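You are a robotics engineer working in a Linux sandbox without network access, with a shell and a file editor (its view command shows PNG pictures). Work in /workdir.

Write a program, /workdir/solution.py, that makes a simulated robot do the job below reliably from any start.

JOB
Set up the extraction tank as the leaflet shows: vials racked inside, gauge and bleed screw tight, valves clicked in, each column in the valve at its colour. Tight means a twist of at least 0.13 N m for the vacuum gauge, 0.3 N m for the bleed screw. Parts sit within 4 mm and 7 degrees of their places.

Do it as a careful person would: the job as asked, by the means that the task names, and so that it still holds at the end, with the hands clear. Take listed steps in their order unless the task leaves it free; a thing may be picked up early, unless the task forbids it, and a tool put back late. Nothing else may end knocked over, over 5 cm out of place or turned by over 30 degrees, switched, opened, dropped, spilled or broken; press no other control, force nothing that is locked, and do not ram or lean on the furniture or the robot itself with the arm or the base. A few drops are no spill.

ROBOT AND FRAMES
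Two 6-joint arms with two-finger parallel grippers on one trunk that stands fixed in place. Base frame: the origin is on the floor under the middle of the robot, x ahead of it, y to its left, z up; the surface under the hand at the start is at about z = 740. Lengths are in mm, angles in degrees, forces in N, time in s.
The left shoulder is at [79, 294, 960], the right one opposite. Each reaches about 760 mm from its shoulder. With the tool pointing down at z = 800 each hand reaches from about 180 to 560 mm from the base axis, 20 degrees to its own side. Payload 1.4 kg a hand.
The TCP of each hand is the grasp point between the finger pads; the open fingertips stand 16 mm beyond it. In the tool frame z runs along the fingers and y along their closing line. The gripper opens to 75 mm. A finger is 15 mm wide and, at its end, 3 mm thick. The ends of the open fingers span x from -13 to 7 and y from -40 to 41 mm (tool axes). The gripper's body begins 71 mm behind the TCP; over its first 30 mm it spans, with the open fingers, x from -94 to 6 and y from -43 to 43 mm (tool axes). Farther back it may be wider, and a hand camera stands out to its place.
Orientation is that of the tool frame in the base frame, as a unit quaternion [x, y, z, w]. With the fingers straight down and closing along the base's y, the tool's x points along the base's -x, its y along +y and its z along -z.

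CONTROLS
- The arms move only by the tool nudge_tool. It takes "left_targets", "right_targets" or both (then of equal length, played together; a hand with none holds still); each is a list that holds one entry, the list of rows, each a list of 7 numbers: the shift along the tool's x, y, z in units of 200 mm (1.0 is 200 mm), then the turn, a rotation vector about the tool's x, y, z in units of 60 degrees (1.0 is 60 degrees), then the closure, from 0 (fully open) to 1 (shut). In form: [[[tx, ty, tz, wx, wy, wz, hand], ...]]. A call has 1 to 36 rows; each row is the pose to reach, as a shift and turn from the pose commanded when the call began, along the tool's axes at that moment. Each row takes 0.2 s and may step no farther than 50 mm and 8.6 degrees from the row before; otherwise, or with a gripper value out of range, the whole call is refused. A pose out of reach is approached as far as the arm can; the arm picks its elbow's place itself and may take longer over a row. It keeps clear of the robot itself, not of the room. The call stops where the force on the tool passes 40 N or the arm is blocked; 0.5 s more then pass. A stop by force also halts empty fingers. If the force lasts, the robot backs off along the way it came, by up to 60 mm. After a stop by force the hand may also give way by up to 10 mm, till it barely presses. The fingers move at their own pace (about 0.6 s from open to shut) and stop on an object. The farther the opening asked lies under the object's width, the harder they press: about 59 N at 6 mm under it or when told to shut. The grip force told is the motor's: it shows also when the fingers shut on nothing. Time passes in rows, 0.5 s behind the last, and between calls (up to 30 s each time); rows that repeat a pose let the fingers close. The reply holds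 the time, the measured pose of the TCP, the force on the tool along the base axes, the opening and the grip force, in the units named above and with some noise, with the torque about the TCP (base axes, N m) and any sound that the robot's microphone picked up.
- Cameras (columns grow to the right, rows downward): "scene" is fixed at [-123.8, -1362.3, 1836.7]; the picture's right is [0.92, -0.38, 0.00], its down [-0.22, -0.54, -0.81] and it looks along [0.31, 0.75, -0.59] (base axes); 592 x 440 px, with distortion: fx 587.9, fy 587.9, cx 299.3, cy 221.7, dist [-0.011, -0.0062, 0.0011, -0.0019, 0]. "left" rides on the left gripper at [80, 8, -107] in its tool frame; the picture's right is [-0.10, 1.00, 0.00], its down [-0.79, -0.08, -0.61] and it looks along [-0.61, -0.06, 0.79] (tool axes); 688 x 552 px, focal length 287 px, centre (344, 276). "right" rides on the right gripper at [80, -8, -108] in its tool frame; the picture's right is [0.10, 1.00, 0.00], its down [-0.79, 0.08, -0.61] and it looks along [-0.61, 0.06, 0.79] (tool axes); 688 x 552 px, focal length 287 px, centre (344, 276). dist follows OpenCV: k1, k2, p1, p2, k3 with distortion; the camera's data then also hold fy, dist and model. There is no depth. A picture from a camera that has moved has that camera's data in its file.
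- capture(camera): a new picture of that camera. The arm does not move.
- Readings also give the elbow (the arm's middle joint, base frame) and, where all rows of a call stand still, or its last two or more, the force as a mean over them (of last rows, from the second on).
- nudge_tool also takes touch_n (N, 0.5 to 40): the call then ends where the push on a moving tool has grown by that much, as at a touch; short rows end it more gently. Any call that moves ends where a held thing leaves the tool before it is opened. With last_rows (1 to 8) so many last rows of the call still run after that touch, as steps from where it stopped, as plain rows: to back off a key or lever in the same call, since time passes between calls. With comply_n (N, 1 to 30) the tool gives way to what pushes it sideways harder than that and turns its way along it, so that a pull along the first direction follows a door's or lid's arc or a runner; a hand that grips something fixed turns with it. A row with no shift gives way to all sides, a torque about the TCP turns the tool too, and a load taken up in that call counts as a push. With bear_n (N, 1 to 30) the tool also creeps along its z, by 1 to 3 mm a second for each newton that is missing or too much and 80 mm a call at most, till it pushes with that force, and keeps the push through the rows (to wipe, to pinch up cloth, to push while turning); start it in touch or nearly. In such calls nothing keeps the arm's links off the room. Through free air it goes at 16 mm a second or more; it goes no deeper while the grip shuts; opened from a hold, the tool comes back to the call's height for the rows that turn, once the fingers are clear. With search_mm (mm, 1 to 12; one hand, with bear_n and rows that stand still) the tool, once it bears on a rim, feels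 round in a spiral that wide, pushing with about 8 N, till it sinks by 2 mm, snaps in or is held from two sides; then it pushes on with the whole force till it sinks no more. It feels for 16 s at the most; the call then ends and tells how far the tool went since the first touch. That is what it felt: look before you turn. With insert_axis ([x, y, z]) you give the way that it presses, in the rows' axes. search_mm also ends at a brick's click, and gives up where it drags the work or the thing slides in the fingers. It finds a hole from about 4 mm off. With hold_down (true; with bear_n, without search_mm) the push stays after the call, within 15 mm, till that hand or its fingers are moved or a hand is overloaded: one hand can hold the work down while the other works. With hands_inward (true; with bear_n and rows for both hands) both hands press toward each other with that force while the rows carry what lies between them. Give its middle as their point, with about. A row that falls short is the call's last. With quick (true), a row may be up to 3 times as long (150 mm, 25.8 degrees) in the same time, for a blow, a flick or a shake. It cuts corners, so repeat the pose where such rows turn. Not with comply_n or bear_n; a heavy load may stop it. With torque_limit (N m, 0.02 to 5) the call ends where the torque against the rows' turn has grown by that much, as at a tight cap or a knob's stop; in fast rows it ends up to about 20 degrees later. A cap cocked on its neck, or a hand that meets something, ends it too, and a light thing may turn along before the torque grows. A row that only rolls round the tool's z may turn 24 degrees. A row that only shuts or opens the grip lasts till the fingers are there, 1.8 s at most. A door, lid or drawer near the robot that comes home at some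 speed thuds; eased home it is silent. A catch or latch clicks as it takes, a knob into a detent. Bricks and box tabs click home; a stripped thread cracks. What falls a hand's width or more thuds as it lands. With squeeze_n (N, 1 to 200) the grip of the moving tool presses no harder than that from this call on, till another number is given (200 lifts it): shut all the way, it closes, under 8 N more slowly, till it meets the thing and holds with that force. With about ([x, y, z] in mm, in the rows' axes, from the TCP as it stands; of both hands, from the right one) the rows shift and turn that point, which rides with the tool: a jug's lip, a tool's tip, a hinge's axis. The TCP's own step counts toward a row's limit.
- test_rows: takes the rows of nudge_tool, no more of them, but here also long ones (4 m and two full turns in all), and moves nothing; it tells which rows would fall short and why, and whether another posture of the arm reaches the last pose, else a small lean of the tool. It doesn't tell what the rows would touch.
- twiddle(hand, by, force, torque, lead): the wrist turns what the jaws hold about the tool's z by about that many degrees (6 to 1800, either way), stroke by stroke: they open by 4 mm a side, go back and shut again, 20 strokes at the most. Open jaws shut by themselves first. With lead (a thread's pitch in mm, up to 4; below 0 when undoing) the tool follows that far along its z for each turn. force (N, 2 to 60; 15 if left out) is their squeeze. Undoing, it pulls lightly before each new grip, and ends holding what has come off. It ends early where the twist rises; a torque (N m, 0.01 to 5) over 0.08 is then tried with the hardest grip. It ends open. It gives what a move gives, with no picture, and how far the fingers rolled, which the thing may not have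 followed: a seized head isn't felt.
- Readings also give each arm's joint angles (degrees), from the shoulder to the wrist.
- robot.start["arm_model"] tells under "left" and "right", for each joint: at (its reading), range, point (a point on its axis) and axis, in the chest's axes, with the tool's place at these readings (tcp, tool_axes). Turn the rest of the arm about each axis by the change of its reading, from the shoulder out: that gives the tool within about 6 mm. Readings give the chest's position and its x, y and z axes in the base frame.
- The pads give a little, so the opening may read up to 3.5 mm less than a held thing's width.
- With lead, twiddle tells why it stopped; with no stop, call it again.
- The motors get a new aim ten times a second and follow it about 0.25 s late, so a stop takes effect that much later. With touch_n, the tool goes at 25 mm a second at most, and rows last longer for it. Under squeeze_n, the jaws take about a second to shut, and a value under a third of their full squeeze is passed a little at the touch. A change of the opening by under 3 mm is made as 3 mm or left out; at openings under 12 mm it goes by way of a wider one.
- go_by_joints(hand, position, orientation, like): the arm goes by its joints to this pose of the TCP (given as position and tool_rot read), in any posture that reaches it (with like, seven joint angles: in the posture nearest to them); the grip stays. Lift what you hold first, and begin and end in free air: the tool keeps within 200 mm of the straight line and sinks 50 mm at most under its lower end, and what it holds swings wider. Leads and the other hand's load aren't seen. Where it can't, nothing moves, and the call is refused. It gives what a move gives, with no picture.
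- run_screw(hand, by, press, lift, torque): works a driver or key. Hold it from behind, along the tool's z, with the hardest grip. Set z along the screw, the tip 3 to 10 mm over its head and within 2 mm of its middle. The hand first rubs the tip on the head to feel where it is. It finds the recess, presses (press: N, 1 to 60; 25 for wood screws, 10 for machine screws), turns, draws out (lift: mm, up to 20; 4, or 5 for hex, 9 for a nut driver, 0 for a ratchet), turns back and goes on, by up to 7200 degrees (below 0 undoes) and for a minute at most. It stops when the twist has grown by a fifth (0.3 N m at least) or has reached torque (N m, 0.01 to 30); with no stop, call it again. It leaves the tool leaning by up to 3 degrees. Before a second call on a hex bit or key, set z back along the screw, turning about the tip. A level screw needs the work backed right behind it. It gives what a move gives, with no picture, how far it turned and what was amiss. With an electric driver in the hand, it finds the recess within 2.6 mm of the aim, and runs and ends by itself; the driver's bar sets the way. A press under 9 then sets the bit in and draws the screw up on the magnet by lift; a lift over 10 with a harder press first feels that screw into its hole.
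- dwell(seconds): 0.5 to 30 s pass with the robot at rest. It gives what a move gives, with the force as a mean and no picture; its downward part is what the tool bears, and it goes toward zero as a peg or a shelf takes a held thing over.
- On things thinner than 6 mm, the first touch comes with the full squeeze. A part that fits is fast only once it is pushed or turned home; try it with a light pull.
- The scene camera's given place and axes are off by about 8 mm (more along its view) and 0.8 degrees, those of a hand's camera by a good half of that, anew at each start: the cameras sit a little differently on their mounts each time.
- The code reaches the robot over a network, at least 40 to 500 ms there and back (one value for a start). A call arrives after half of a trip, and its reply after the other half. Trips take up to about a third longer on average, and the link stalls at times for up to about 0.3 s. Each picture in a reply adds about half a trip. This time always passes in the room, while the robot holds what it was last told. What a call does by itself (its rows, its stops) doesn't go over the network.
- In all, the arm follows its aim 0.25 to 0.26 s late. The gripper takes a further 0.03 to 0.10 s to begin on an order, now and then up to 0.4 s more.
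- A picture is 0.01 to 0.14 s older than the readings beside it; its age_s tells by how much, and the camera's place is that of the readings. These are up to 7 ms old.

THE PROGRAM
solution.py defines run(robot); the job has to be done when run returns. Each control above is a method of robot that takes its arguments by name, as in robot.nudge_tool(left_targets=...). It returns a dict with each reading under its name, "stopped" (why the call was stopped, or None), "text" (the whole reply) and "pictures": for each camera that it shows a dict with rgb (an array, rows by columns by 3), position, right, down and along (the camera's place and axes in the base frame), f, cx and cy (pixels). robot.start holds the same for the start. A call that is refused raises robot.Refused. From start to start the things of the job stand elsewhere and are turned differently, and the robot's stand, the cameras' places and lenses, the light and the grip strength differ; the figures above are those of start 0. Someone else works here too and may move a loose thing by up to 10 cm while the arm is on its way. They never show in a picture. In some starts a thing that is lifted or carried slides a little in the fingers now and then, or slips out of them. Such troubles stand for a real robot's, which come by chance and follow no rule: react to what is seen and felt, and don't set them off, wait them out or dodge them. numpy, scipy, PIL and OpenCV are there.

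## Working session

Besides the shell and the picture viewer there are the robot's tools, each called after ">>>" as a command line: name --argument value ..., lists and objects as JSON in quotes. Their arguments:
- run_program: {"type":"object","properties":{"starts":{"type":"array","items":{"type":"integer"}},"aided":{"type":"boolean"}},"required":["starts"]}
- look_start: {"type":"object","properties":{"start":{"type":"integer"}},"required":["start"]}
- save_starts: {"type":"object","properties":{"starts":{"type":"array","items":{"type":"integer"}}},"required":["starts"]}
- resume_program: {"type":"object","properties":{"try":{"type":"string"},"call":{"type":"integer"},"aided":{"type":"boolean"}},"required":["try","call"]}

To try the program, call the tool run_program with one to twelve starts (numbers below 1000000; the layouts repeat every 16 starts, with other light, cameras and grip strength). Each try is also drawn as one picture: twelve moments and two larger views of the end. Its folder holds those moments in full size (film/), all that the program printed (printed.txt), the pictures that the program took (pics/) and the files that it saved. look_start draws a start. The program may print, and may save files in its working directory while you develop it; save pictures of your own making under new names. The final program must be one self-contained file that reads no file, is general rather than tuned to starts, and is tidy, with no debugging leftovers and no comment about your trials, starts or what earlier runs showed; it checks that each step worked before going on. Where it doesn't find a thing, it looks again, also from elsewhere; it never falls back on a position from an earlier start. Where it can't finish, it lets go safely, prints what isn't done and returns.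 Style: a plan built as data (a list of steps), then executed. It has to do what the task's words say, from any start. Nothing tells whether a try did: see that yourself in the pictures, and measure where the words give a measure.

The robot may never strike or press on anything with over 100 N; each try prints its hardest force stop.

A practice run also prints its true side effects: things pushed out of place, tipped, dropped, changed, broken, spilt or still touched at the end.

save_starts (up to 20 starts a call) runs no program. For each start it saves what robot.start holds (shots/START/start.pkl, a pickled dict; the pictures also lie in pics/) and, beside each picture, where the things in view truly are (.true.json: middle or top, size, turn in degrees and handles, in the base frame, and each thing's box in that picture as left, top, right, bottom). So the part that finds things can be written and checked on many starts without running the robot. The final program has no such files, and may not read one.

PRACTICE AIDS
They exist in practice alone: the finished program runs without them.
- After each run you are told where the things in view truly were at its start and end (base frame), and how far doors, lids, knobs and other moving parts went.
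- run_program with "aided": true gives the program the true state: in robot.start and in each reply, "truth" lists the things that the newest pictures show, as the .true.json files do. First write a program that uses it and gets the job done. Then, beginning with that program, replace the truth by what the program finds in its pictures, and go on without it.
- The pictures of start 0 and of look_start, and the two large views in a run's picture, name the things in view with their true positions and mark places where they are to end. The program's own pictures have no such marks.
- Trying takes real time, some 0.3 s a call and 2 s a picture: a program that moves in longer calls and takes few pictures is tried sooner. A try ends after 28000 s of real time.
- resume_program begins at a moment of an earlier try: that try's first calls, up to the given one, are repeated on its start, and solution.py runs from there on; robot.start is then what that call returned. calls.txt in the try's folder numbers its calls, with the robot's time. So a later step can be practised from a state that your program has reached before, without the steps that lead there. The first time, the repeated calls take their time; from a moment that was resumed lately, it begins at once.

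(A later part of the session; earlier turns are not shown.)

```bash
cd /workdir; cat src/e_room.py
```

```text
# ---------------------------------------------------------------- keeping clear

AMPLE = 20.0                                      # more clearance than this is of no interest
WRIST_MOTOR = [0, 25, 50, 72]                     # how far the middle of it stands out along the fifth axis
LIFT = np.radians([0, -6, 0, 3, 0, 0])            # a change of posture that raises the hand
ROAM = np.radians([9, 6, 12, 14, 12, 18])         # how far a detour strays at each bend


class Room:
    """What one hand, and what it carries, has to keep clear of."""

    def __init__(self, belief, hand, without=(), alone=False):
        self.hand, self.area, self.edge, self.snags = hand, belief.area, belief.edge, belief.snags
        self.tippy = [(thing.shape, inverse(thing.local)) for thing in belief.known() if thing.is_tippy() and thing not in without]
        self.floor = min([BENCH] + [apply(thing.pose(), thing.shape.extremes)[:, 2].min() for thing in without])
        solids = [(thing.shape, thing.pose()) for thing in belief.known() if thing not in without and thing.root() is not hand]
        solids.append((TRUNK, np.eye(4)))
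        self.solids = [(shape, inverse(T)) for shape, T in solids]
        self.boxes = np.array([np.sort(apply(T, shape.extremes), 0)[[0, -1]] for shape, T in solids])
        other = belief.other(hand)
        T, joints, axes = other.state()
        links = [spaced(a, b, 40) for a, b in zip(joints[1:4], joints[2:5])] + [joints[4] + 20 * other.side * axes[4]]
        self.balls = np.vstack(links + [apply(T, [[-44, 0, -150], [-50, -25, -80], [-50, 25, -80], [0, 0, -25], [50, 0, -115]])])
        if alone:
            self.balls = self.balls[:0]

    def distance(self, points, margins=0.0):
        """The least distance of some points from the surroundings, less their margins."""
        margins, points = np.broadcast_to(margins, len(points)), np.ascontiguousarray(points.T)
        low, high, height = points.min(1), points.max(1), points[2] - self.floor
        least = min(AMPLE, (height - margins).min() + 2)
        if self.area is None:
            least = min(least, height.min() - 120)
        else:
            # Whatever stands around the job's own parts is taken to rise steeply.
            (_, right), (back, left) = self.area
            beyond = np.maximum(points[0] - back, np.maximum(points[1] - left, right - points[1])) - 20
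            least = min(least, (np.maximum((height - 2.4 * beyond) / 2.6, height - 240) - margins)[beyond > 0].min(initial=AMPLE))
        apart = np.linalg.norm(np.maximum(np.maximum(self.boxes[:, 0] - high, low - self.boxes[:, 1]), 0), axis=1) - margins.max()
        for k in np.argsort(apart):
            if apart[k] > max(least, 0):
                break
            shape, into = self.solids[k]
            local = into[:3, :3] @ points + into[:3, 3:]
            near = (np.abs(local - shape.centre[:, None]) < (shape.half + max(least, 0) + margins.max())[:, None]).all(0)
            if near.any():
                least = min(least, (shape.distance(local[:, near].T) - margins[near]).min())
        for ball in self.balls[np.linalg.norm(self.balls - np.clip(self.balls, low, high), axis=1) < 65 + AMPLE]:
            least = min(least, np.linalg.norm(points - ball[:, None], axis=0).min() - 65)
        return least

    def clearance(self, T, opening):
        """Of the hand at a frame; the farther from the fingertips, the more room is asked for."""
        cloud = gripper(round(opening), self.hand.side).cloud
        return self.distance(apply(T, cloud), 0.045 * (np.linalg.norm(cloud, axis=1) + 10))

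    def hazard(self, T, opening):
        """What it costs that the hand at a frame is near to things that tip over, or low beyond the sides of the job's area."""
        cloud, (right, left) = apply(T, gripper(round(opening), self.hand.side).cloud), self.area[:, 1]
        nearest = min([AMPLE] + [shape.distance(apply(into, cloud[cloud[:, 2] < BENCH + 90])).min(initial=AMPLE) for shape, into in self.tippy])
        beyond = np.maximum(cloud[:, 1] - left, right - cloud[:, 1])[cloud[:, 2] < BENCH + 75]
        return 0.3 * (AMPLE - nearest) + 0.25 * (beyond - 6).max(initial=0)

    def arm_room(self, q, opening):
        """Of the forearm and the wrist at a posture, and of the hand from the robot's body."""
        T, joints, axes = self.hand.forward(q)
        wrist = apply(T, self.hand.chain.wrist)
        motor = wrist + np.outer(WRIST_MOTOR, self.hand.side * axes[4])
        links = np.vstack([spaced(joints[2], joints[3], 30), spaced(joints[3], wrist, 20), motor])
        return min(self.distance(links, 46.0), self.hand.trunk_room(q, opening) - 11)

    def passage(self, q, opening):
        """Of the hand, its forearm and its load at a posture."""
        T = self.hand.forward(q)[0]
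        least = min(self.clearance(T, opening), self.arm_room(q, opening))
        held = self.hand.held
        return least if held is None else min(least, self.distance(apply(T @ held.local, held.shape.cloud)))

    def course(self, postures, mm=14.0):
        """Postures a short way apart along straight joint moves."""
        out = []
        for a, b in zip(postures, postures[1:]):
            way, degrees = gap(self.hand.chain.forward(a)[0], self.hand.chain.forward(b)[0])
            count = int(max(way, 2.2 * degrees, 3 * np.degrees(np.abs(b - a).max())) / mm) + 1
            out += [a + (b - a) * (k + 1) / count for k in range(count)]
        return out

    def route(self, start, goal, opening, least_lift=0):
        """Postures to pass on a clear way between two others: with the arm raised as far as is needed, or else by a detour."""
        hand, random = self.hand, np.random.default_rng(least_lift)
        ends = [(hand.chain.forward(q)[0][:3, 3], self.passage(q, opening)) for q in (start, goal)]
        front = min(self.edge + 70, *(p[0] for p, _ in ends)) - 12 if hand.held and not hand.held.big else -np.inf

        def will_do(q, wanted):
            """A small part is kept over the bench, unless room is scarce."""
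            place = hand.chain.forward(q)[0][:3, 3]
            return ((place[0] > front or wanted < 11)
                    and self.passage(q, opening) > min(wanted, *(least - 1.5 + wanted / 100 * norm(place - p) for p, least in ends)))

        def is_clear(postures, wanted):
            course = self.course(postures)
            return (all(hand.leeway(q) > 0 for q in postures if q is not start and q is not goal)
                    and all(will_do(course[k], wanted) for k in random.permutation(len(course))))

        for lifts in sorted(product(range(least_lift, 5), repeat=2), key=sum):
            vias = [q + lift * LIFT for q, lift in zip((start, goal), lifts) if lift]
            if is_clear([start, *vias, goal], 15):
                return [*vias, goal]
        trees = [[start]], [[goal]]
        for k in range(1500):
            wanted, tree, facing = max(15 - k / 50, 4), trees[k % 2], trees[1 - k % 2]
            branch = tree[random.integers(len(tree)) if k % 4 < 2 else 0]
            q = branch[-1] + random.uniform(0.1, 1.2) * (random.uniform(0, 4) * LIFT + random.normal(size=6) * ROAM)
            if is_clear([branch[-1], q], wanted):
                tree.append(branch + [q])
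                nearest = min(facing, key=lambda other: norm(other[-1] - q) + 0.2 * len(other))
                if is_clear([q, nearest[-1]], wanted):
                    return (tree[-1] + nearest[::-1])[::1 - 2 * (k % 2)][1:]
        raise Trouble("there is no clear way for the %s hand" % hand.name)


# ---------------------------------------------------------------- moving the hands

WEIGHTS = {"rack": 1.4, "lid": 2.8, "gauge": 0.55, "screw": 0.8}      # newtons; the other parts weigh next to nothing


class Arms:
    """Moves the hands by what is believed of them."""

    def __init__(self, body, belief):
        self.body, self.belief = body, belief

    def sync(self):
        self.belief.advance(self.body.readings())

    def follow(self, hand, path, wrenches=None, **options):
        hand.drive.load = WEIGHTS.get(hand.held and hand.held.kind, 0.0)
        done = self.body.follow({hand.name: path}, wrenches and {hand.name: wrenches}, **options)
        self.sync()
        return done

    def open(self, hand, mm, **options):
        hand.drive.closure = float(np.clip(1 - mm / FULL_OPENING, 0, 1))
        self.body.send({hand.name: [hand.drive.aim] * 3}, **options)
        self.sync()

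    def check_hold(self, hand):
        if hand.held is not None and not hand.holds():
            raise Trouble("the %s has slipped out" % hand.held.name)

    def travel(self, hand, goal, opening=None):
        """Goes to a posture by a clear way; by a higher one if it is stopped."""
        if opening is not None:
            hand.drive.closure = 1 - opening / FULL_OPENING
        self.sync()
        for least_lift in range(3):
            room = Room(self.belief, hand)
            course = np.array([hand.q] + room.course([hand.q] + room.route(hand.q, goal, max(hand.opening, opening or 0), least_lift)))
            count = int(0.55 * len(course)) + 2
            along = (1 - np.cos(np.linspace(0, np.pi, count + 1)[1:])) / 2 * (len(course) - 1)
            done = self.follow(hand, list(np.array([np.interp(along, np.arange(len(course)), joint) for joint in course.T]).T))
            self.check_hold(hand)
            if done:
                return
        raise Trouble("the %s arm was stopped on its way" % hand.name)

    def rise(self, hand, mm):
        """Lifts a hand straight up, as far as it gets."""
        start = hand.pose()
        path = [hand.solve(shifted(start, z * UP)) for z in np.linspace(0, mm, int(abs(mm) / 9) + 2)[1:]]
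        path = [q for q in path if q is not None]
        if path:
            self.follow(hand, path)

    def relax(self, hand):
        self.follow(hand, [hand.q] * 2, slop=0)

    def rest_posture(self, hand):
        return hand.solve(tool([270, 440 * hand.side, 1000], 30 * hand.side, 10))

    def park(self, hand):
        self.sync()
        if np.abs(hand.q - self.rest_posture(hand)).max() > 0.15:
            self.travel(hand, self.rest_posture(hand))

    def straight(self, hand, goal, mm=12.0, start=None):
        """Postures along a straight line to a frame."""
        start = hand.pose() if start is None else start
        way, degrees = gap(start, goal)
        count = int(max(way, 2.5 * degrees) / mm) + 1
        path = [hand.solve(blend(start, goal, (k + 1) / count)) for k in range(count)]
        if path[-1] is None:
            raise Trouble("the %s hand can't reach that far" % hand.name)
        return [q for q in path if q is not None]
```

```bash
cd /workdir; awk '$1>=555 && $1<=700' runs/024_start151/log.txt | cut -c1-170 | head -130
```

```text
 555  1210   look r val0.83 shift [-0.2 -0.1 -1.4] 1.3deg
 557  1218   look r val0.86 shift [ 5.5 -0.4  1. ] 10.5deg
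 557  1218   carry (422 -17 898 y-210 p-36) open 12.9 [ 5.  -1.2 28.3] lean 10.5
 559  1226   look l val0.85 shift [-2.  -0.   3.9] 0.5deg
 560  1232   side look [ 5.  -1.2 28.3] -> [ 6.2 -1.5 24. ] lean 11.0
 563  1236    lower [-0.2  0.1 14.7] -> [ 0.1 -0.2  8.9] F [-1.3  1.2  6.2]
 564  1237     push 5 [-0.2 -0.1  8.5] F [-0.7  2.   9.1] lean 0.6
 566  1240     push 12 [-0.7 -0.7  7.4] F [-1.6 -0.2 14.6] lean 0.3
 568  1244     push 16 [-1.  -1.   7.1] F [-2.   1.2 19.3] lean 0.1
 570  1246   look r val0.71 shift [ 0.5  0.1 -0.6] 0.8deg
 570  1246   NOT ENTERED [-0.  -0.1 10.1] lean 1.3 
 573  1248   look r val0.68 shift [ 0.5  0.  -0.8] 0.3deg
 577  1256    lower [ 0.1 -0.2 11.3] -> [ 3.  -1.3 10.3] F [0.1 1.6 5. ]
 578  1257     push 5 [ 2.8 -1.6  9.9] F [-1.8  1.7  9.6] lean 1.3
 580  1259   look r val0.74 shift [ 0.4  0.1 -0.7] 0.3deg
 580  1259   NOT ENTERED [ 3.9 -1.9 11.1] lean 1.5 
 583  1260   look r val0.77 shift [ 0.   0.1 -0.2] 0.3deg
 585  1268   look l  shift [ 0. -0.  0.] 0.0deg
 586  1275   side look [ 3.6 -3.5 22.1] -> [ 4.6 -2.9 24.2] lean 1.4
 590  1281    lower [-0.6 -0.7 12.3] -> [ 0.2 -2.2 11.3] F [-0.8  2.8  6.5]
 591  1282     push 5 [-0.8 -1.2 11.4] F [-0.9 -0.6  7.5] lean 2.1
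 592  1283   NOT ENTERED [-0.7 -0.9 11.8] lean 2.6 
 595  1284   look r val0.78 shift [ 0.3 -0.  -1. ] 0.7deg
 598  1291    lower [-0.9 -0.1 13. ] -> [ 0.2 -1.9 12.5] F [-1.6  0.3  5.5]
 599  1292     push 5 [-1.  -0.8 12.3] F [-1.6 -0.9  6.9] lean 1.6
 600  1293   NOT ENTERED [-0.5 -1.2 12.5] lean 2.2 
 603  1294   look r val0.77 shift [ 0.6 -0.1 -0.9] 0.2deg
 607  1302    lower [ 1.7 -0.7 13.1] -> [ 5.2 -1.6 12.3] F [0.6 0.6 3.2]
 608  1304     push 5 [ 5.  -3.  10.4] F [0.8 0.4 5.6] lean 1.6
 609  1305   NOT ENTERED [ 6.4 -4.  10.9] lean 2.2 
 612  1306   look r val0.83 shift [-0.  -0.  -0.4] 0.4deg
 614  1314   look l  shift [-0. -0. -0.] 0.0deg
 615  1321   side look [ 5.3 -5.4 25.1] -> [ 7.  -5.  27.8] lean 2.1
 620  1328    lower [-0.7 -1.2 15. ] -> [ 0.3 -1.5 14.8] F [-3.1 -0.8  7.3]
 621  1329     push 5 [-0.2 -1.8 14.6] F [-1.   0.7  7.6] lean 1.2
 622  1331   NOT ENTERED [ 0.2 -2.2 14.6] lean 1.4 
 625  1332   look r val0.72 shift [ 0.7 -0.2 -1.2] 0.4deg
 630  1341    lower [ 1.2  1.4 17. ] -> [ 2.2  1.4 16.2] F [-2.7  1.3  6.9]
 631  1342     push 5 [ 1.8  1.5 15.7] F [-0.9  0.5  8.6] lean 0.7
 632  1344   NOT ENTERED [ 2.5  0.5 15.7] lean 1.0 
 635  1345   look r val0.76 shift [ 0.1  0.  -0.5] 0.5deg
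 635  1345 PRINT Trying again, since the valve doesn't go into the lid.
 638  1350   look r val0.82 shift [ 0.1  0.  -0.6] 0.6deg
 640  1360   carry (368 -268 787 y0 p-8) open 12.9 [-3.  -0.9 21.7] lean 0.4
 642  1363    lower [-0.2 -1.7  5.5] -> [ 0.7 -1.6  3.3] F [0.  0.1 6.6]
 646  1367   look r rac0.53 tra0.46 val0.07
 646  1367   relocate valve
 652  1379   not shown valve [ 364.7 -269.5  756.1] [0.32, 0.16, 0.1]
 652  1379   not shown valve [ 364.7 -269.5  756.1] [0.32, 0.16, 0.1]
 658  1401   found valve [ 349.8 -271.9  746.6]
 658  1401   RELOCATED valve [ 364.7 -269.5  756.1] -> [ 349.8 -271.9  746.6] axis [-1.  0.  0.]  None
 658  1401  plan valve [ 349.8 -271.9  746.6] axis [-1.  0.  0.] right a-90 w14 [ 4.5  0.  23.5] cost 13.1 STOP [ 375.4 -279.3  747.2] None  5.5s
 660  1411   look r 
 662  1414   straddle (341 -271 758 y-2 p-1) err [-1.3 -0.3 -0.5] open 28
 663  1415   grasp 12.9/14.4
 665  1417   look r val0.76 shift [-0.   0.2  0.3] 1.1deg
 666  1420   carry (354 -261 779 y-45 p1) open 12.9 [-1.8 -1.3 21.7] lean 0.4
 668  1423    lower [-1.2  0.   5.2] -> [-1.   0.1 -0.1] F [ 1.2 -1.4  4.8]
 672  1427   look r 
 672  1427  put valve [-1.4  0.4 -1.2] lean 0.9
 672  1427  plan valve [ 362.5 -267.6  746.3] axis [-0.7  0.7  0. ] right a55 w14 [-2.5  0.  29.7] cost 7.0   0.8s
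 675  1438   look r rac0.59 tra0.59
 677  1441   straddle (350 -255 756 y-225 p-34) err [0.  0.4 1. ] open 28
 678  1442   grasp 12.9/14.4
 680  1444   look r rac0.59 tra0.56 val0.97 shift [ 0.7  0.  -0.1] 0.9deg
 682  1452   look r val0.97 val0.30 shift [-0.4  0.1  0.5] 0.9deg
 682  1452   carry (426 -23 908 y30 p56) open 12.9 [ 4.5  5.6 29.1] lean 1.6
 684  1460   look l rac0.53 val0.78 shift [-0.7  0.   0.9] 0.1deg
 685  1468   side look [ 4.5  5.6 29.1] -> [ 3.6  4.6 28.3] lean 1.7
 689  1474    lower [-0.6 -0.5 12.9] -> [ 0.2 -0.   8.6] F [-2.2 -1.5  5.8]
 690  1475     push 5 [-0.3 -0.6  7.5] F [ 0.1 -2.3  6.5] lean 0.9
 692  1478     push 11 [-1.6 -2.5  3.3] F [ 0.5 -1.1 12.2] lean 0.7
 694  1479   look r rac0.39 via0.17 via0.17 via0.17 val0.98 shift [ 0.3 -0.  -0.2] 0.1deg
 694  1479   entered [1.  0.7 5.6] lean 1.0 
 698  1484   look r val0.42
 698  1484  put valve [0.7 0.6 5.1] lean 1.1
 698  1484  upright valve right a15 [ 0.   0.  25.5]
 700  1489   look r rac0.57
```

```bash
cd /workdir; grep -n "" runs/024_start153/log.txt | sed -n 1,90p | cut -c1-190
```

```text
1:   0     0 STEP finding the parts
2:  26    46   bench at 244, parts from 262
3:  26    46 lost []
4:  26    46 STEP drawing the tank within reach
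5:  26    46  plan rack [308.  -54.5 774.2] axis [0. 0. 1.] right a0 w28 [ 0.  0. 48.] cost 0.3   0.0s
6:  29    87   look r 
7:  31    90   straddle (307 -55 794 y84 p-0) err [1.4 0.5 0.4] open 42
8:  32    91   grasp 27.5/28.0
9:  34    93   look r rac0.90 shift [0.9 0.3 0.2] 0.7deg
10:  35    94   carry (292 -53 816 y90 p0) open 27.5 [ 0.8  0.8 21.1] lean 0.2
11:  37    96    lower [0.2 0.4 6.4] -> [0.4 1.1 0.7] F [0.2 0.3 2.3]
12:  41   100   look r 
13:  41   100  put rack [-0.1  0.8 -0.1] lean 0.3
14:  41   100  plan lid [435.9 -40.6 759. ] axis [0. 0. 1.] right a0 w30 [-2.  0. 25.] cost 0.4   0.0s
15:  43   103   look r 
16:  45   106   straddle (436 -39 772 y-265 p-0) err [-0.3 -0.5 -0.4] open 44
17:  46   107   grasp 29.9/30.2
18:  48   109   look r lid0.94 shift [-0.2  0.  -0. ] 0.1deg
19:  49   111   carry (371 -39 792 y-270 p-0) open 29.9 [ 0.2  0.2 21.2] lean 0.1
20:  51   113    lower [0.4 0.7 6.1] -> [0.4 0.8 0.8] F [-0.2  0.7 -0.3]
21:  55   117   look r rac0.56
22:  55   117  put lid [-0.1  0.5  0.5] lean 0.1
23:  58   130   look l 
24:  60   135   look r 
25:  73   156   look l 
26:  74   156   look r 
27:  74   156  drawn [595.2 -29.4 741.1] -> [471.6 -35.3 741.6] goal [470.  -34.4 740. ] yaw 90.1
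28:  74   156 STEP the rack in the tank
29:  74   156  plan rack [291.9 -53.6 774. ] axis [0. 0. 1.] right a-12 w28 [ 0.  0. 48.] cost 7.1   0.1s
30:  77   166   look r 
31:  79   169   straddle (292 -56 793 y90 p12) err [-0.6  0.5  0.4] open 42
32:  80   170   grasp 27.5/28.0
33:  81   172      <nudge_tool> stopped in row 5 (right hand): the held thing left the tool; the commanded pose is now the measured one stopped in row 5 (right hand): the held thing left the
34:  81   172 PRINT Trying again, since the rack has slipped out.
35:  82   173   ABANDON rack
36:  85   177   relocate rack
37:  97   204   found rack [288.8 -57.1 774.4]
38:  97   204   RELOCATED rack [293.6 -51.  810.2] -> [288.8 -57.1 774.4] axis [0. 0. 1.]  None
39:  97   204  plan rack [288.8 -57.1 774.4] axis [0. 0. 1.] NO PLAN  0.0s
40:  97   204  plan rack [288.8 -57.1 774.4] axis [0. 0. 1.] NO PLAN TIGHT 0.0s
41:  97   204  plan vial [ 318.3 -221.5  778.1] axis [0. 0. 1.] right a-45 w15 [ 4.6  0.  60.8] cost 9.1 STOP [ 484.8 -285.7  747.4] None  2.2s
42: 100   214   look r tra0.44 via0.59
43: 102   217   straddle (323 -229 811 y-60 p-45) err [-1.5 -0.  -0.3] open 29
44: 103   218   grasp 16.3/14.8
45: 105   220   look r tra0.39 via0.91 via0.57 shift [ 4.7 -0.4 -4.9] 1.8deg
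46: 106   228   carry (424 -285 777 y0 p46) open 16.3 [-1.8  0.  23.1] lean 0.2
47: 108   230    lower [-0.   1.7  5.2] -> [5.8 2.7 4.4] F [-1.6 -0.8  3.7]
48: 112   234   look r 
49: 112   234  put vial [7.6 2.8 2.5] lean 1.9
50: 112   234  plan rack [288.2 -57.  774. ] axis [ 0. -0.  1.] NO PLAN  0.0s
51: 112   234  plan rack [288.2 -57.  774. ] axis [ 0. -0.  1.] NO PLAN TIGHT 0.0s
52: 112   234  plan vial [ 363.4 -226.4  778. ] axis [-0. -0.  1.] right a15 w15 [ 0.  0. 59.] cost 2.0 STOP [ 318.2 -221.8  745.6] tray  0.5s
53: 114   239   look r tra0.51
54: 116   241   straddle (362 -223 810 y15 p15) err [-0.   0.6  0.4] open 29
55: 117   243   grasp 16.3/14.8
56: 119   245   look r tra0.46 via0.94 shift [-0.5 -0.3 -0.6] 0.4deg
57: 121   247   look r via0.84 shift [ 0.2 -0.1 -0.7] 0.3deg
58: 121   247   carry (314 -221 842 y15 p14) open 16.3 [ 0.5  0.5 34.3] lean 0.5
59: 124   251    lower [ 0.6  0.  23. ] -> [0.5 0.5 4.4] F [ 0.1  0.8 -0.1]
60: 125   252    lower [0.5 0.5 4.4] -> [0.5 0.5 0.9] F [-0.3 -1.3  6.6]
61: 125   252    sink [0.5 0.5 4.4] -> [0.5 0.5 0.9] F [-0.3 -1.3  6.6]
62: 125   252   entered [0.5 0.5 0.9] lean 0.5 
63: 129   256   look r tra0.51
64: 129   256  put vial [0.8 0.2 1.1] lean 1.2
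65: 129   256  plan rack [287.7 -55.9 773.4] axis [ 0. -0.  1.] NO PLAN  0.0s
66: 129   256  plan rack [287.7 -55.9 773.4] axis [ 0. -0.  1.] NO PLAN TIGHT 0.0s
67: 129   256  plan valve [350.6 118.5 746.2] axis [ 0.9 -0.4 -0. ] left a105 w14 [-4.9  0.  26.3] cost 5.2 STOP [327.7 122.3 747.2] None  3.2s
68: 132   267   look l str0.55
69: 134   270   straddle (357 115 757 y-22 p14) err [-1.5  0.1 -1. ] open 28
70: 135   271   grasp 12.9/14.4
71: 137   273   look l str0.47 val0.87 shift [ 1.   0.1 -0.5] 0.9deg
72: 138   275   carry (352 121 780 y-0 p14) open 12.9 [ 0.9 -0.5 23.3] lean 0.2
73: 140   277    lower [0.2 0.5 5.9] -> [ 0.6  0.3 -0.5] F [-0.3 -0.3  5.5]
74: 144   281   look l 
75: 144   281  put valve [0.6 0.2 1.1] lean 1.6
76: 144   281 PRINT Trouble with the rack in the tank: no hand can bring the rack to its place.
77: 144   281  plan rack [286.3 -56.5 774. ] axis [ 0. -0.  1.] right a12 w28 [ 0.  0. 48.] cost 7.1   0.1s
78: 147   292   look r 
79: 149   295   straddle (287 -59 793 y-270 p12) err [0.3 0.3 0.2] open 42
80: 150   296   grasp 27.5/28.0
81: 152   298   look r rac0.83 shift [-0.5  0.4  0.1] 0.5deg
82: 154   302   look r rac0.94 shift [ 1.  -0.4 -1.4] 0.9deg
83: 154   302   carry (472 -35 905 y90 p12) open 27.5 [ 3.   1.  96.4] lean 0.8
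84: 157   306    lower [-0.4 -0.9 83.1] -> [-0.5 -0.9 63.4] F [ 2.2  1.5 -1.7]
85: 158   306   look r rac0.78 shift [-1.5  0.1  2. ] 1.2deg
86: 162   311    lower [-0.6  0.6  6.5] -> [ 0.2  1.1 -0.4] F [ 1.6 -0.2  3.4]
87: 162   311    sink [-0.4  0.7 62.2] -> [ 0.2  1.1 -0.4] F [ 1.6 -0.2  3.4]
88: 162   311   entered [ 0.2  1.1 -0.4] lean 0.5 
89: 166   316   look r val0.47
90: 166   316  put rack [0.3 0.8 0. ] lean 0.2
```

```bash
cd /workdir; grep -n "" runs/024_start146/log.txt | sed -n 1,125p | cut -c1-170 | grep -v "lower\|push"; grep -h "drawn" runs/02[14]_start*/log.txt | awk '{print $0}' | cut -c1-110 | sort -k9 | head -70
```

```text
1:   0     0 STEP finding the parts
2:  27    50   bench at 180, parts from 180
3:  27    50 lost []
4:  27    50 STEP drawing the tank within reach
5:  27    50  plan lid [331.1 -29.  758.9] axis [0. 0. 1.] left a0 w30 [ 2.  0. 25.] cost 0.4   0.0s
6:  29    84   look l 
7:  31    87   straddle (331 -29 772 y-86 p0) err [-0.5  0.7  0.1] open 44
8:  32    89   grasp 30.0/30.2
9:  34    90   look l lid0.95 shift [-0.6  0.  -0.3] 0.2deg
10:  35    92   carry (316 -28 792 y-90 p-0) open 30.0 [ 1.  -0.6 21.8] lean 0.2
12:  41    98   look l 
13:  41    98  put lid [-0.7 -1.7  0.4] lean 0.2
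14:  41    98  plan valve [375.7 134.2 746. ] axis [ 0.9 -0.5 -0. ] right a90 w32 [-4.9  0.8 16.1] cost 19.2 STOP [ 457.6 -294.   747.2] None  6.2s
15:  44   119   look r str0.54 str0.58
16:  46   122   straddle (373 127 754 y62 p40) err [-0.5 -0.3  1.9] open 46
17:  47   124   grasp 31.6/32.1
18:  49   125   look r val0.95 shift [-1.7 -0.3  1.8] 3.8deg
19:  51   135   carry (437 -298 782 y-92 p0) open 31.6 [-3.2 -3.  22. ] lean 0.4
21:  57   141   look r 
22:  57   141  put valve [-1.3  2.1  0.1] lean 2.8
23:  60   150   look l 
24:  62   155   look r 
25:  75   174   look l 
26:  76   174   look r 
27:  76   174  drawn [475.6 -16.9 741.3] -> [414.7 -18.4 741.1] goal [414.4 -16.9 740. ] yaw -89.7
28:  76   174 STEP the rack in the tank
29:  76   174  plan rack [235.8 -11.8 773.6] axis [0. 0. 1.] left a12 w28 [ 0.  0. 48.] cost 6.2   0.2s
30:  79   184   look l tan0.15
31:  81   187   straddle (235 -9 793 y-89 p12) err [-0.   0.9  1.2] open 42
32:  82   188   grasp 27.7/28.0
33:  84   190   look l tan0.13 rac0.67 shift [ 0.1 -0.5 -0.3] 0.4deg
34:  86   194   look l tan0.49 rac0.81 shift [ 1.1  0.5 -1.2] 0.4deg
35:  86   194   carry (418 -16 908 y-90 p13) open 27.7 [  4.9  -1.7 100.8] lean 1.4
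37:  91   201   look l tan0.34 rac0.71 shift [-0.7 -0.   1.1] 0.2deg
39:  93   204   NOT ENTERED [-1.3 -1.2 79.7] lean 0.8 
40:  95   205   look l tan0.17 rac0.64 shift [-0.4  0.1  0.4] 0.3deg
41:  95   205   relocate tank
42: 101   214   not shown tank [414.6 -18.3 787.5] [0.41, 0.21, 0.18]
43: 101   214   not shown tank [414.6 -18.3 787.5] [0.41, 0.21, 0.18]
44: 108   235   found tank [477.8 -59.6 787.7]
45: 108   235   RELOCATED tank [414.7 -18.3 787.5] -> [477.8 -59.6 787.7] axis [0. 0. 1.]  None
46: 108   235 PRINT Trying again, since there is no room for the hand at the rack.
47: 111   237   look l rac0.70 shift [ 0.5 -0.1  0.1] 0.5deg
48: 112   245   carry (234 -8 815 y-89 p14) open 27.7 [-1.8 -0.  22.8] lean 0.3
50: 118   252   look l tan0.55
51: 118   252  plan rack [235.8 -14.  773.2] axis [0. 0. 1.] right a-12 w28 [ 0.  0. 48.] cost 7.4   0.1s
52: 121   262   look r tan0.55
53: 123   266   straddle (235 -16 793 y-268 p11) err [-0.9  1.1  1. ] open 42
54: 124   267   grasp 27.7/28.0
55: 126   268   look r tan0.53 rac0.68 shift [-0.9  0.9 -0.8] 1.4deg
56: 128   273   look r rac0.81 shift [-0.1 -0.6  0.3] 0.7deg
57: 128   273   carry (481 -57 905 y-268 p12) open 27.7 [ 4.4  3.  96.9] lean 1.6
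59: 132   277   look r rac0.86 shift [ 4.  -1.6 -4.1] 2.6deg
61: 134   280   NOT ENTERED [ 1.3 -6.  81.2] lean 2.9 
62: 136   281   look r rac0.90 shift [-0.6  0.5  0.7] 0.6deg
64: 139   284   look r rac0.81 shift [ 1.6 -0.2 -1.7] 0.5deg
66: 141   287   NOT ENTERED [ 0.1 -3.1 85.2] lean 1.3 
67: 143   288   look r rac0.72 shift [ 1.1 -0.2 -1.3] 0.5deg
68: 145   294   look l rac0.72 shift [-4.4  0.3  5.4] 1.7deg
69: 146   299   side look [-1.9 -5.3 93.4] -> [-2.2  0.2 88.7] lean 0.7
71: 152   306   look r rac0.88 shift [ 0.1  0.4 -0.7] 0.5deg
73: 154   308   NOT ENTERED [-1.8 -0.3 81.4] lean 1.5 
74: 156   309   look r rac0.93 shift [-0.6  0.4  0.6] 0.6deg
76: 162   317   look r rac0.89 shift [ 0.7 -0.1 -0.4] 0.7deg
78: 164   319   NOT ENTERED [ 0.2  1.6 78.7] lean 0.8 
79: 166   320   look r rac0.90 shift [ 2.  -0.  -1.4] 0.9deg
81: 169   323   look r rac0.88 shift [ 2.5 -0.6 -2.9] 1.2deg
83: 171   326   NOT ENTERED [-2.  -6.7 83.9] lean 1.2 
84: 173   327   look r rac0.95 shift [-4.1  1.   4.3] 1.6deg
85: 175   334   look l tan0.55 rac0.67 shift [-0.1 -0.3 -0.2] 0.3deg
86: 176   339   side look [-1.2 -0.3 91.8] -> [-0.9 -0.4 91.2] lean 0.6
88: 180   343   look r rac0.75 shift [-0.2  0.4  0.8] 0.4deg
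90: 182   346   NOT ENTERED [-2.8  1.8 79. ] lean 0.3 
91: 184   347   look r rac0.92 shift [ 2.9 -0.6 -3.2] 1.1deg
93: 188   352   look r rac0.92 shift [-1.6  0.4  2.1] 0.8deg
95: 190   355   NOT ENTERED [ 0.3  2.5 81.9] lean 1.4 
96: 192   356   look r rac0.93 shift [ 0.5 -0.1 -0.6] 0.4deg
97: 192   356 PRINT Trying again, since the rack doesn't go into the tank.
98: 195   358   look r rac0.92 shift [-0.7 -0.   0.4] 0.3deg
99: 196   362   carry (235 -12 814 y-268 p14) open 27.7 [ 0.2  1.6 22.6] lean 0.4
101: 202   369   look r tan0.58
102: 202   369  plan rack [234.7 -12.6 773.4] axis [0. 0. 1.] right a-12 w28 [17.  0. 48.] cost 8.3   0.1s
103: 204   371   look r tan0.55
104: 206   374   straddle (235 -31 793 y-269 p12) err [-1.   0.3 -0.4] open 42
105: 207   376   grasp 27.7/28.0
106: 209   377   look r tan0.56 rac0.65 shift [-0.1  0.3 -0.5] 0.5deg
107: 211   382   SLID tank 1 [-1.5 34.4 -0. ]
108: 211   382   look r tan0.00 shift [0. 0. 0.] 0.0deg
109: 211   382   relocate tank
110: 217   395   SLID tank 3 [-1.4 33.9 -0. ]
111: 217   395   RELOCATED tank [478.7 -60.2 787.9] -> [476.8 -25.8 787.9] axis [-0.  0.  1.]  None
112: 219   399   look r rac0.84 shift [-0.   0.   0.2] 0.2deg
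113: 219   399   carry (477 -43 902 y-268 p12) open 27.7 [ 0.6  0.  95.3] lean 0.1
115: 224   404   look r rac0.64 shift [ 0.3 -0.3 -0.2] 0.5deg
117: 229   411    sink [-1.1 -0.1 64.6] -> [1.  0.  0.2] F [3.7 0.9 4.8]
118: 229   411   entered [1.  0.  0.2] lean 0.4 
119: 233   415   look r 
120: 233   415  put rack [ 0.8 -0.5  0.5] lean 0.1
121: 233   415 STEP drawing the tank nearer
122: 233   415  plan lid [315.3 -31.2 759.3] axis [0. 0. 1.] left a0 w30 [ 2.  0. 25.] cost 0.4   0.0s
123: 236   429   look l 
124: 238   432   straddle (315 -32 772 y-90 p0) err [-1.3  0.5  0.7] open 44
125: 239   433   grasp 30.0/30.2
 132   264  drawn [492.7 -81.1 741.6] -> [432.  -80.9 741.7] goal [424.7 -81.1 740. ] yaw 89.9
 149   312  drawn [421.2 -14.4 741.7] -> [401.7 -14.2 741.3] goal [400.  -14.4 740. ] yaw 89.9
  85   199  drawn [476.7 -15.5 741.2] -> [421.6 -14.6 740.9] goal [415.4 -15.5 740. ] yaw 89.3
  76   174  drawn [475.6 -16.9 741.3] -> [414.7 -18.4 741.1] goal [414.4 -16.9 740. ] yaw -89.7
 104   282  drawn [465.6 -23.6 741.7] -> [400.8 -23.6 741.6] goal [400.  -23.6 740. ] yaw -89.9
 267   480  drawn [476.8 -26.  741.7] -> [401.8 -28.5 741.5] goal [400. -26. 740.] yaw -89.6
  74   156  drawn [595.2 -29.4 741.1] -> [471.6 -35.3 741.6] goal [470.  -34.4 740. ] yaw 90.1
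 200   382  drawn [470.3 -35.3 741.8] -> [402.7 -36.5 741.9] goal [400.  -35.3 740. ] yaw 90.2
 104   249  drawn [626.3 -57.7 741.3] -> [540.8 -55.7 741.5] goal [539.2 -57.7 740. ] yaw -88.9
 163   366  drawn [541.  -55.5 741.5] -> [426.9 -56.6 741.6] goal [421.5 -55.5 740. ] yaw -89.8
 148   316  drawn [500.4 -57.9 741.4] -> [430.8 -57.7 741.7] goal [424.3 -57.9 740. ] yaw -89.8
  91   212  drawn [627.9 -58.2 741.2] -> [500.3 -58.1 741.4] goal [497.3 -58.2 740. ] yaw -89.7
  76   168  drawn [621.4 -76.  741.3] -> [492.6 -81.4 741.5] goal [491.2 -81.  740. ] yaw 90.3
  82   201  drawn [606.8 -84.7 741.5] -> [472.2 -84.3 741.6] goal [470.  -84.7 740. ] yaw 90.2
 161   378  drawn [472.1 -84.  741.8] -> [404.5 -90.4 741.7] goal [400. -89. 740.] yaw 90.3
  74   163  drawn [621.9 -75.9 741.2] -> [495.2 -91.2 741.5] goal [491.3 -90.9 740. ] yaw 90.3
 134   264  drawn [495.3 -91.1 741.5] -> [429.4 -91.7 741.6] goal [424.6 -91.1 740. ] yaw 90.4
  75   166  drawn [ 657.8 -167.3  741. ] -> [ 500.8 -182.7  741.2] goal [ 494.2 -182.3  740. ] yaw 90.2
  75   167  drawn [ 658.2 -167.7  741. ] -> [ 504.7 -181.5  741.2] goal [ 497.3 -182.7  740. ] yaw -89.4
  89   242  drawn [593.3 -76.1 741.5] -> [ 561.9 -101.9  741.9] goal [ 560.2 -111.1  740. ] yaw 90.2
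  71   163  drawn [607.6 -84.8 741.3] -> [ 572.3 -133.7  741.3] goal [470.  -84.8 740. ] yaw 89.3
 145   299  drawn [ 469.1 -124.8  741.6] -> [ 401.9 -126.4  741.6] goal [ 400.  -124.8  740. ] yaw 90.1
 164   408  drawn [ 473.4 -102.5  741.7] -> [ 402.  -102.7  741.5] goal [ 400.  -102.5  740. ] yaw 90.0
 169   330  drawn [ 476.8 -133.4  741.5] -> [ 403.2 -158.6  741.7] goal [ 400.  -158.4  740. ] yaw 90.2
 120   266  drawn [ 458.  -221.4  741.4] -> [ 404.  -241.3  741.4] goal [ 400.  -241.4  740. ] yaw -89.6
 133   297  drawn [ 479.5 -109.3  741.6] -> [ 404.4 -138.5  741.7] goal [ 400.  -139.3  740. ] yaw -89.8
 129   270  drawn [ 472.5 -137.6  741.6] -> [ 406.6 -142.1  741.7] goal [ 400.  -142.6  740. ] yaw -89.7
  62   157  drawn [ 483.8 -156.1  741.5] -> [ 408.  -156.2  741.4] goal [ 403.1 -156.1  740. ] yaw -90.5
 135   286  drawn [ 472.5 -138.   741.7] -> [ 408.6 -138.9  741.8] goal [ 400. -138.  740.] yaw -89.7
 174   407  drawn [ 490.2 -226.6  741.5] -> [ 419.6 -249.5  741.7] goal [ 412.  -251.6  740. ] yaw 90.5
 168   350  drawn [ 489.7 -228.6  741.5] -> [ 421.3 -247.7  741.6] goal [ 415.5 -248.6  740. ] yaw -89.4
 146   324  drawn [ 496.5 -108.8  741.4] -> [ 421.7 -109.6  741.6] goal [ 421.1 -108.8  740. ] yaw -89.8
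 174   341  drawn [ 492.  -108.5  741.6] -> [ 425.1 -108.6  741.7] goal [ 418.4 -108.5  740. ] yaw 90.0
 145   326  drawn [ 483.6 -178.2  741.6] -> [ 425.7 -179.8  741.8] goal [ 415.5 -178.2  740. ] yaw -89.7
 141   285  drawn [ 504.9 -181.3  741.4] -> [ 426.2 -191.   741.8] goal [ 421.6 -191.3  740. ] yaw -88.9
 134   273  drawn [ 500.6 -182.5  741.4] -> [ 429.8 -186.9  741.5] goal [ 424.4 -187.5  740. ] yaw 90.3
  61   154  drawn [ 494.5 -219.7  741.4] -> [ 457.8 -222.   741.3] goal [ 454.2 -224.7  740. ] yaw -89.5
  74   174  drawn [ 583.  -127.   741.3] -> [ 469.  -125.1  741.7] goal [ 470. -127.  740.] yaw 90.2
  74   174  drawn [ 578.9 -129.1  741.3] -> [ 472.5 -138.2  741.6] goal [ 470.  -139.1  740. ] yaw -89.9
  74   169  drawn [ 578.7 -129.6  741.3] -> [ 472.6 -137.9  741.5] goal [ 470.  -139.6  740. ] yaw -89.9
 109   294  drawn [ 561.9 -101.9  741.9] -> [ 473.3 -102.6  741.7] goal [ 470.  -101.9  740. ] yaw 89.7
  90   202  drawn [ 572.3 -133.7  741.3] -> [ 476.5 -133.8  741.5] goal [ 470.  -133.7  740. ] yaw 89.8
  74   187  drawn [ 569.8 -111.1  740.9] -> [ 480.  -109.4  741.4] goal [ 476.  -111.1  740. ] yaw -90.1
  90   215  drawn [ 647.3 -168.5  741.4] -> [ 483.4 -178.4  741.5] goal [ 482.  -178.5  740. ] yaw -89.7
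 110   250  drawn [ 613.2 -214.9  740.9] -> [ 489.4 -228.8  741.4] goal [ 488.3 -229.9  740. ] yaw -90.0
 113   287  drawn [ 612.7 -214.5  741.1] -> [ 490.6 -227.   741.3] goal [ 488.2 -229.5  740. ] yaw 90.6
 106   232  drawn [ 629.1 -109.6  741.3] -> [ 492.  -108.9  741.6] goal [ 491.  -109.6  740. ] yaw 90.3
  90   212  drawn [ 629.3 -108.5  741.4] -> [ 496.8 -109.1  741.4] goal [ 494.  -108.5  740. ] yaw -89.6
  58   156  drawn [ 583.  -127.4  741.3] -> [ 590.4 -128.2  741.4] goal [ 470.  -127.4  740. ] yaw 86.3
  70   195  drawn [ 590.4 -128.2  741.4] -> [593.3 -76.1 741.5] goal [ 470.  -128.2  740. ] yaw 86.3
```

```bash
cd /workdir; for r in runs/021_start* runs/024_start*; do echo -n "$r: "; grep "look" $r/log.txt | grep -o "^ *[0-9]* .*tan0\.[012][0-9]" | awk '{printf "%s ", $1}'; echo; done; cat src/c_sight.py | sed -n 1,200p
```

```text
runs/021_start101: 
runs/021_start106: 58 
runs/021_start127: 761 
runs/021_start48: 
runs/021_start49: 
runs/021_start52: 
runs/021_start55: 
runs/021_start59: 
runs/021_start76: 
runs/021_start77: 
runs/021_start86: 
runs/021_start98: 
runs/024_start144: 63 
runs/024_start145: 
runs/024_start146: 79 84 95 211 
runs/024_start147: 
runs/024_start149: 
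runs/024_start150: 
runs/024_start151: 
runs/024_start153: 
runs/024_start154: 92 
runs/024_start155: 478 
runs/024_start158: 
runs/024_start159: 

# ---------------------------------------------------------------- what is believed

class Thing:
    """A part, or a camera: its frame within its parent, which is a hand, another thing or nothing."""

    def __init__(self, kind, slot):
        self.kind, self.slot = kind, slot
        self.name = kind + " column" * (kind in COLOURS)
        self.shape = SHAPES.get(kind)
        self.local, self.parent = None, None
        self.big = self.shape is not None and self.shape.radius > 60
        self.lost = self.shape is not None
        self.misses = 0                           # how many pictures in a row have failed to show it
        self.sunk_to = 0.0                        # the height up to which it is in a holder
        self.failed = []                          # the hands and grips that have not worked on it
        self.goal = None                          # the seat that it is bound for
        self.fast = False                         # whether a catch or a thread holds it there

    def pose(self):
        return self.local if self.parent is None else self.parent.pose() @ self.local

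    def middle(self):
        return apply(self.pose(), self.shape.centre)

    def root(self):
        return self if self.parent is None else self.parent.root()

    def is_tippy(self):
        """Whether it stands free on a narrow foot."""
        return self.kind in ("vial", *COLOURS) and self.parent is None and self.sunk_to < BENCH + 5 and abs(self.local[2, 2]) > 0.9

    def twists(self):
        """How the frame moves (at the base's origin) with each uncertain number."""
        J, R = np.zeros((6, UNKNOWNS)), np.eye(3)
        if self.parent is not None:
            J, R = self.parent.twists(), self.parent.pose()[:3, :3]
        J[:, self.slot] = carried(-self.pose()[:3, 3]) @ np.kron(np.eye(2), R)
        return J

    def correct(self, step):
        self.local = twisted(self.local, step, self.local[:3, 3])


# A place within a host (None: the bench). It is entered from depth mm above; a thing less than slack mm over it is in.
# Its lock is what makes a thing fast there, if anything does: "snap" or "thread".
Seat = namedtuple("Seat", "host frame depth slack lock", defaults=(4.0, None))


def seat_frame(seat):
    return seat.frame if seat.host is None else seat.host.pose() @ seat.frame


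def offset_from(thing, seat):
    """How far a thing is beside and above its seat, and by how many degrees it leans.

    A long thing is measured at its worse end, a round one at its foot or where it passes the seat's mouth."""
    T, S = thing.pose(), seat_frame(seat)
    sunk = np.clip(S[2, 3] + seat.depth - T[2, 3], 0, seat.depth)
    points = np.outer([-1, 1], [thing.shape.half[0], 0, 0]) if thing.big else [sunk * UP]
    errors = apply(T, points) - apply(S, points)
    return np.linalg.norm(errors[:, :2], axis=1).max(), errors[:, 2].max(), np.degrees(np.arccos(np.clip(T[:3, 2] @ S[:3, 2], -1, 1)))


def is_in(thing, seat):
    beside, above, lean = offset_from(thing, seat)
    if seat.host is None:
        return beside < 18 and above < 8 and lean < 30
    return beside < 3.5 + (2 if thing.big else seat.depth / 30) and -5 < above < seat.slack and lean < 12


class Hand:
    """The true tool frame of an arm. Its errors: 6 joint offsets, 6 of play, 2 of sag and 5 of the shoulder's place."""

    def __init__(self, drive, slot):
        self.drive, self.name, self.chain, self.slot = drive, drive.name, drive.chain, slot
        self.side = 1 if self.name == "left" else -1
        self.errors = np.r_[np.zeros(12), SAG, np.zeros(5)]
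        self.q, self.opening = drive.q, drive.opening
        self.parent = self.camera = self.held = self.gripped = self.source = self.grey = None
        self.kind, self.lost = "hand", False
        self.cache = (None, None)

    @property
    def shape(self):
        return gripper(round(self.opening), self.side, True)

    def holds(self):
        return self.held is not None and self.opening > 0.65 * self.gripped

    def effects(self, q):
        torques = self.chain.weight_torques(q)
        return np.c_[np.eye(6), np.eye(6), torques * [0, 1, 1, 0, 0, 0], torques * [0, 0, 0, 1, 1, 1]]

    def base(self):
        return twisted(np.eye(4), np.r_[self.errors[14:], 0], self.chain.points[0])

    def forward(self, q):
        """The true tool frame and joint axes for a reading."""
        T, points, axes = self.chain.forward(q + self.effects(q) @ self.errors[:14])
        base = self.base()
        return base @ T, apply(base, points), axes @ base[:3, :3].T

    def solve(self, T, exact=True):
        """The reading at which the tool truly has a frame; None if it is out of reach."""
        true = self.chain.solve(inverse(self.base()) @ T)
        if true is None:
            return None
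        q = true - self.errors[:6]
        if exact:
            q = true - self.effects(q) @ self.errors[:14]
        return q if self.leeway(q) > 0 else None

    def leeway(self, q):
        """How many degrees the tightest joint has left, as it is read and as it truly stands."""
        offsets = self.errors[:6]
        return np.degrees(min((q + np.minimum(offsets, 0) - self.chain.low - STAY_OFF).min(),
                              (self.chain.high - STAY_OFF * [1, 1, 0, 1, 1, 1] - q - np.maximum(offsets, 0)).min()))

    def trunk_room(self, q, opening=40):
        """How far the hand keeps from the robot's body, both truly and as the robot reckons."""
        corners = gripper(round(opening), self.side).extremes
        return TRUNK.distance(np.vstack([apply(T, corners) for T in (self.forward(q)[0], self.chain.forward(q)[0])])).min()

    def state(self):
        key = self.q.tobytes() + self.errors.tobytes()
        if key != self.cache[0]:
            self.cache = key, self.forward(self.q)
        return self.cache[1]

    def pose(self):
        return self.state()[0]

    def root(self):
        return self

    def twists(self):
        _, points, axes = self.state()
        J = np.zeros((6, UNKNOWNS))
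        J[:, self.slot] = np.c_[np.vstack([np.cross(points, axes).T, axes.T]) @ self.effects(self.q),
                                carried(-points[0])[:, :5]]
        return J

    def correct(self, step):
        self.errors = self.errors + step


ARM_ERRORS = 19
UNKNOWNS = 2 * ARM_ERRORS + 6 * 26
COARSE = 4                                        # pixels to one of a rendering
SHADOW = 0.68                                     # how bright the bench is right beside a small thing
PLAY = np.radians([0.07, 0.06, 0.08, 0.12, 0.1, 0.1])
STAY_OFF = np.radians([2, 2, 10, 1.5, 20, 1.5])    # from the joints' ends and from singular postures
SAG = np.radians([0.03, 0.45])                    # per N m, of the big and of the small joints


def carried(offset):
    """Takes a twist to a point that lies at an offset from its own."""
    M = np.eye(6)
    M[:3, 3:] = np.cross(offset, np.eye(3))
    return M


def twisted(T, twist, centre):
    R = turn(twist[3:])
    return frame(centre + twist[:3] + R @ (T[:3, 3] - centre), R @ T[:3, :3])


def turned(T, centre, degrees):
    """A frame turned about the upright through a point."""
    return twisted(T, np.r_[0, 0, 0, np.radians(degrees) * UP], centre)


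def spread(mm, degrees):
    """Covariance of a twist from its standard deviations along and about each axis."""
    return np.diag(np.r_[np.broadcast_to(mm, 3), np.radians(np.broadcast_to(degrees, 3))] ** 2)


class Belief:
    """A Kalman filter over the arms' errors, the cameras' mounts and the poses of all parts."""

    def __init__(self, body, pictures):
        self.cov = np.zeros((UNKNOWNS, UNKNOWNS))
        self.hands = {name: Hand(drive, slice(ARM_ERRORS * k, ARM_ERRORS * (k + 1)))
                      for k, (name, drive) in enumerate(body.drives.items())}
        self.things = []
        self.area = None                          # the corners of the part of the bench that the job takes up
        self.edge = None                          # the x from which on the bench is sure to bear
        self.snags = []                           # tool frames on the way to which a hand was held up
        for name, hand in self.hands.items():
            picture = pictures[name]
            axes = Rotation.from_matrix(np.c_[picture["right"], picture["down"], picture["along"]]).as_matrix()
            hand.camera = self.add("camera")
            hand.camera.local, hand.camera.parent = inverse(hand.drive.told) @ frame(picture["position"], axes), hand
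        self.forget_arms()

    def add(self, kind):
        first = 2 * ARM_ERRORS + 6 * len(self.things)
        self.things.append(Thing(kind, slice(first, first + 6)))
        return self.things[-1]
```

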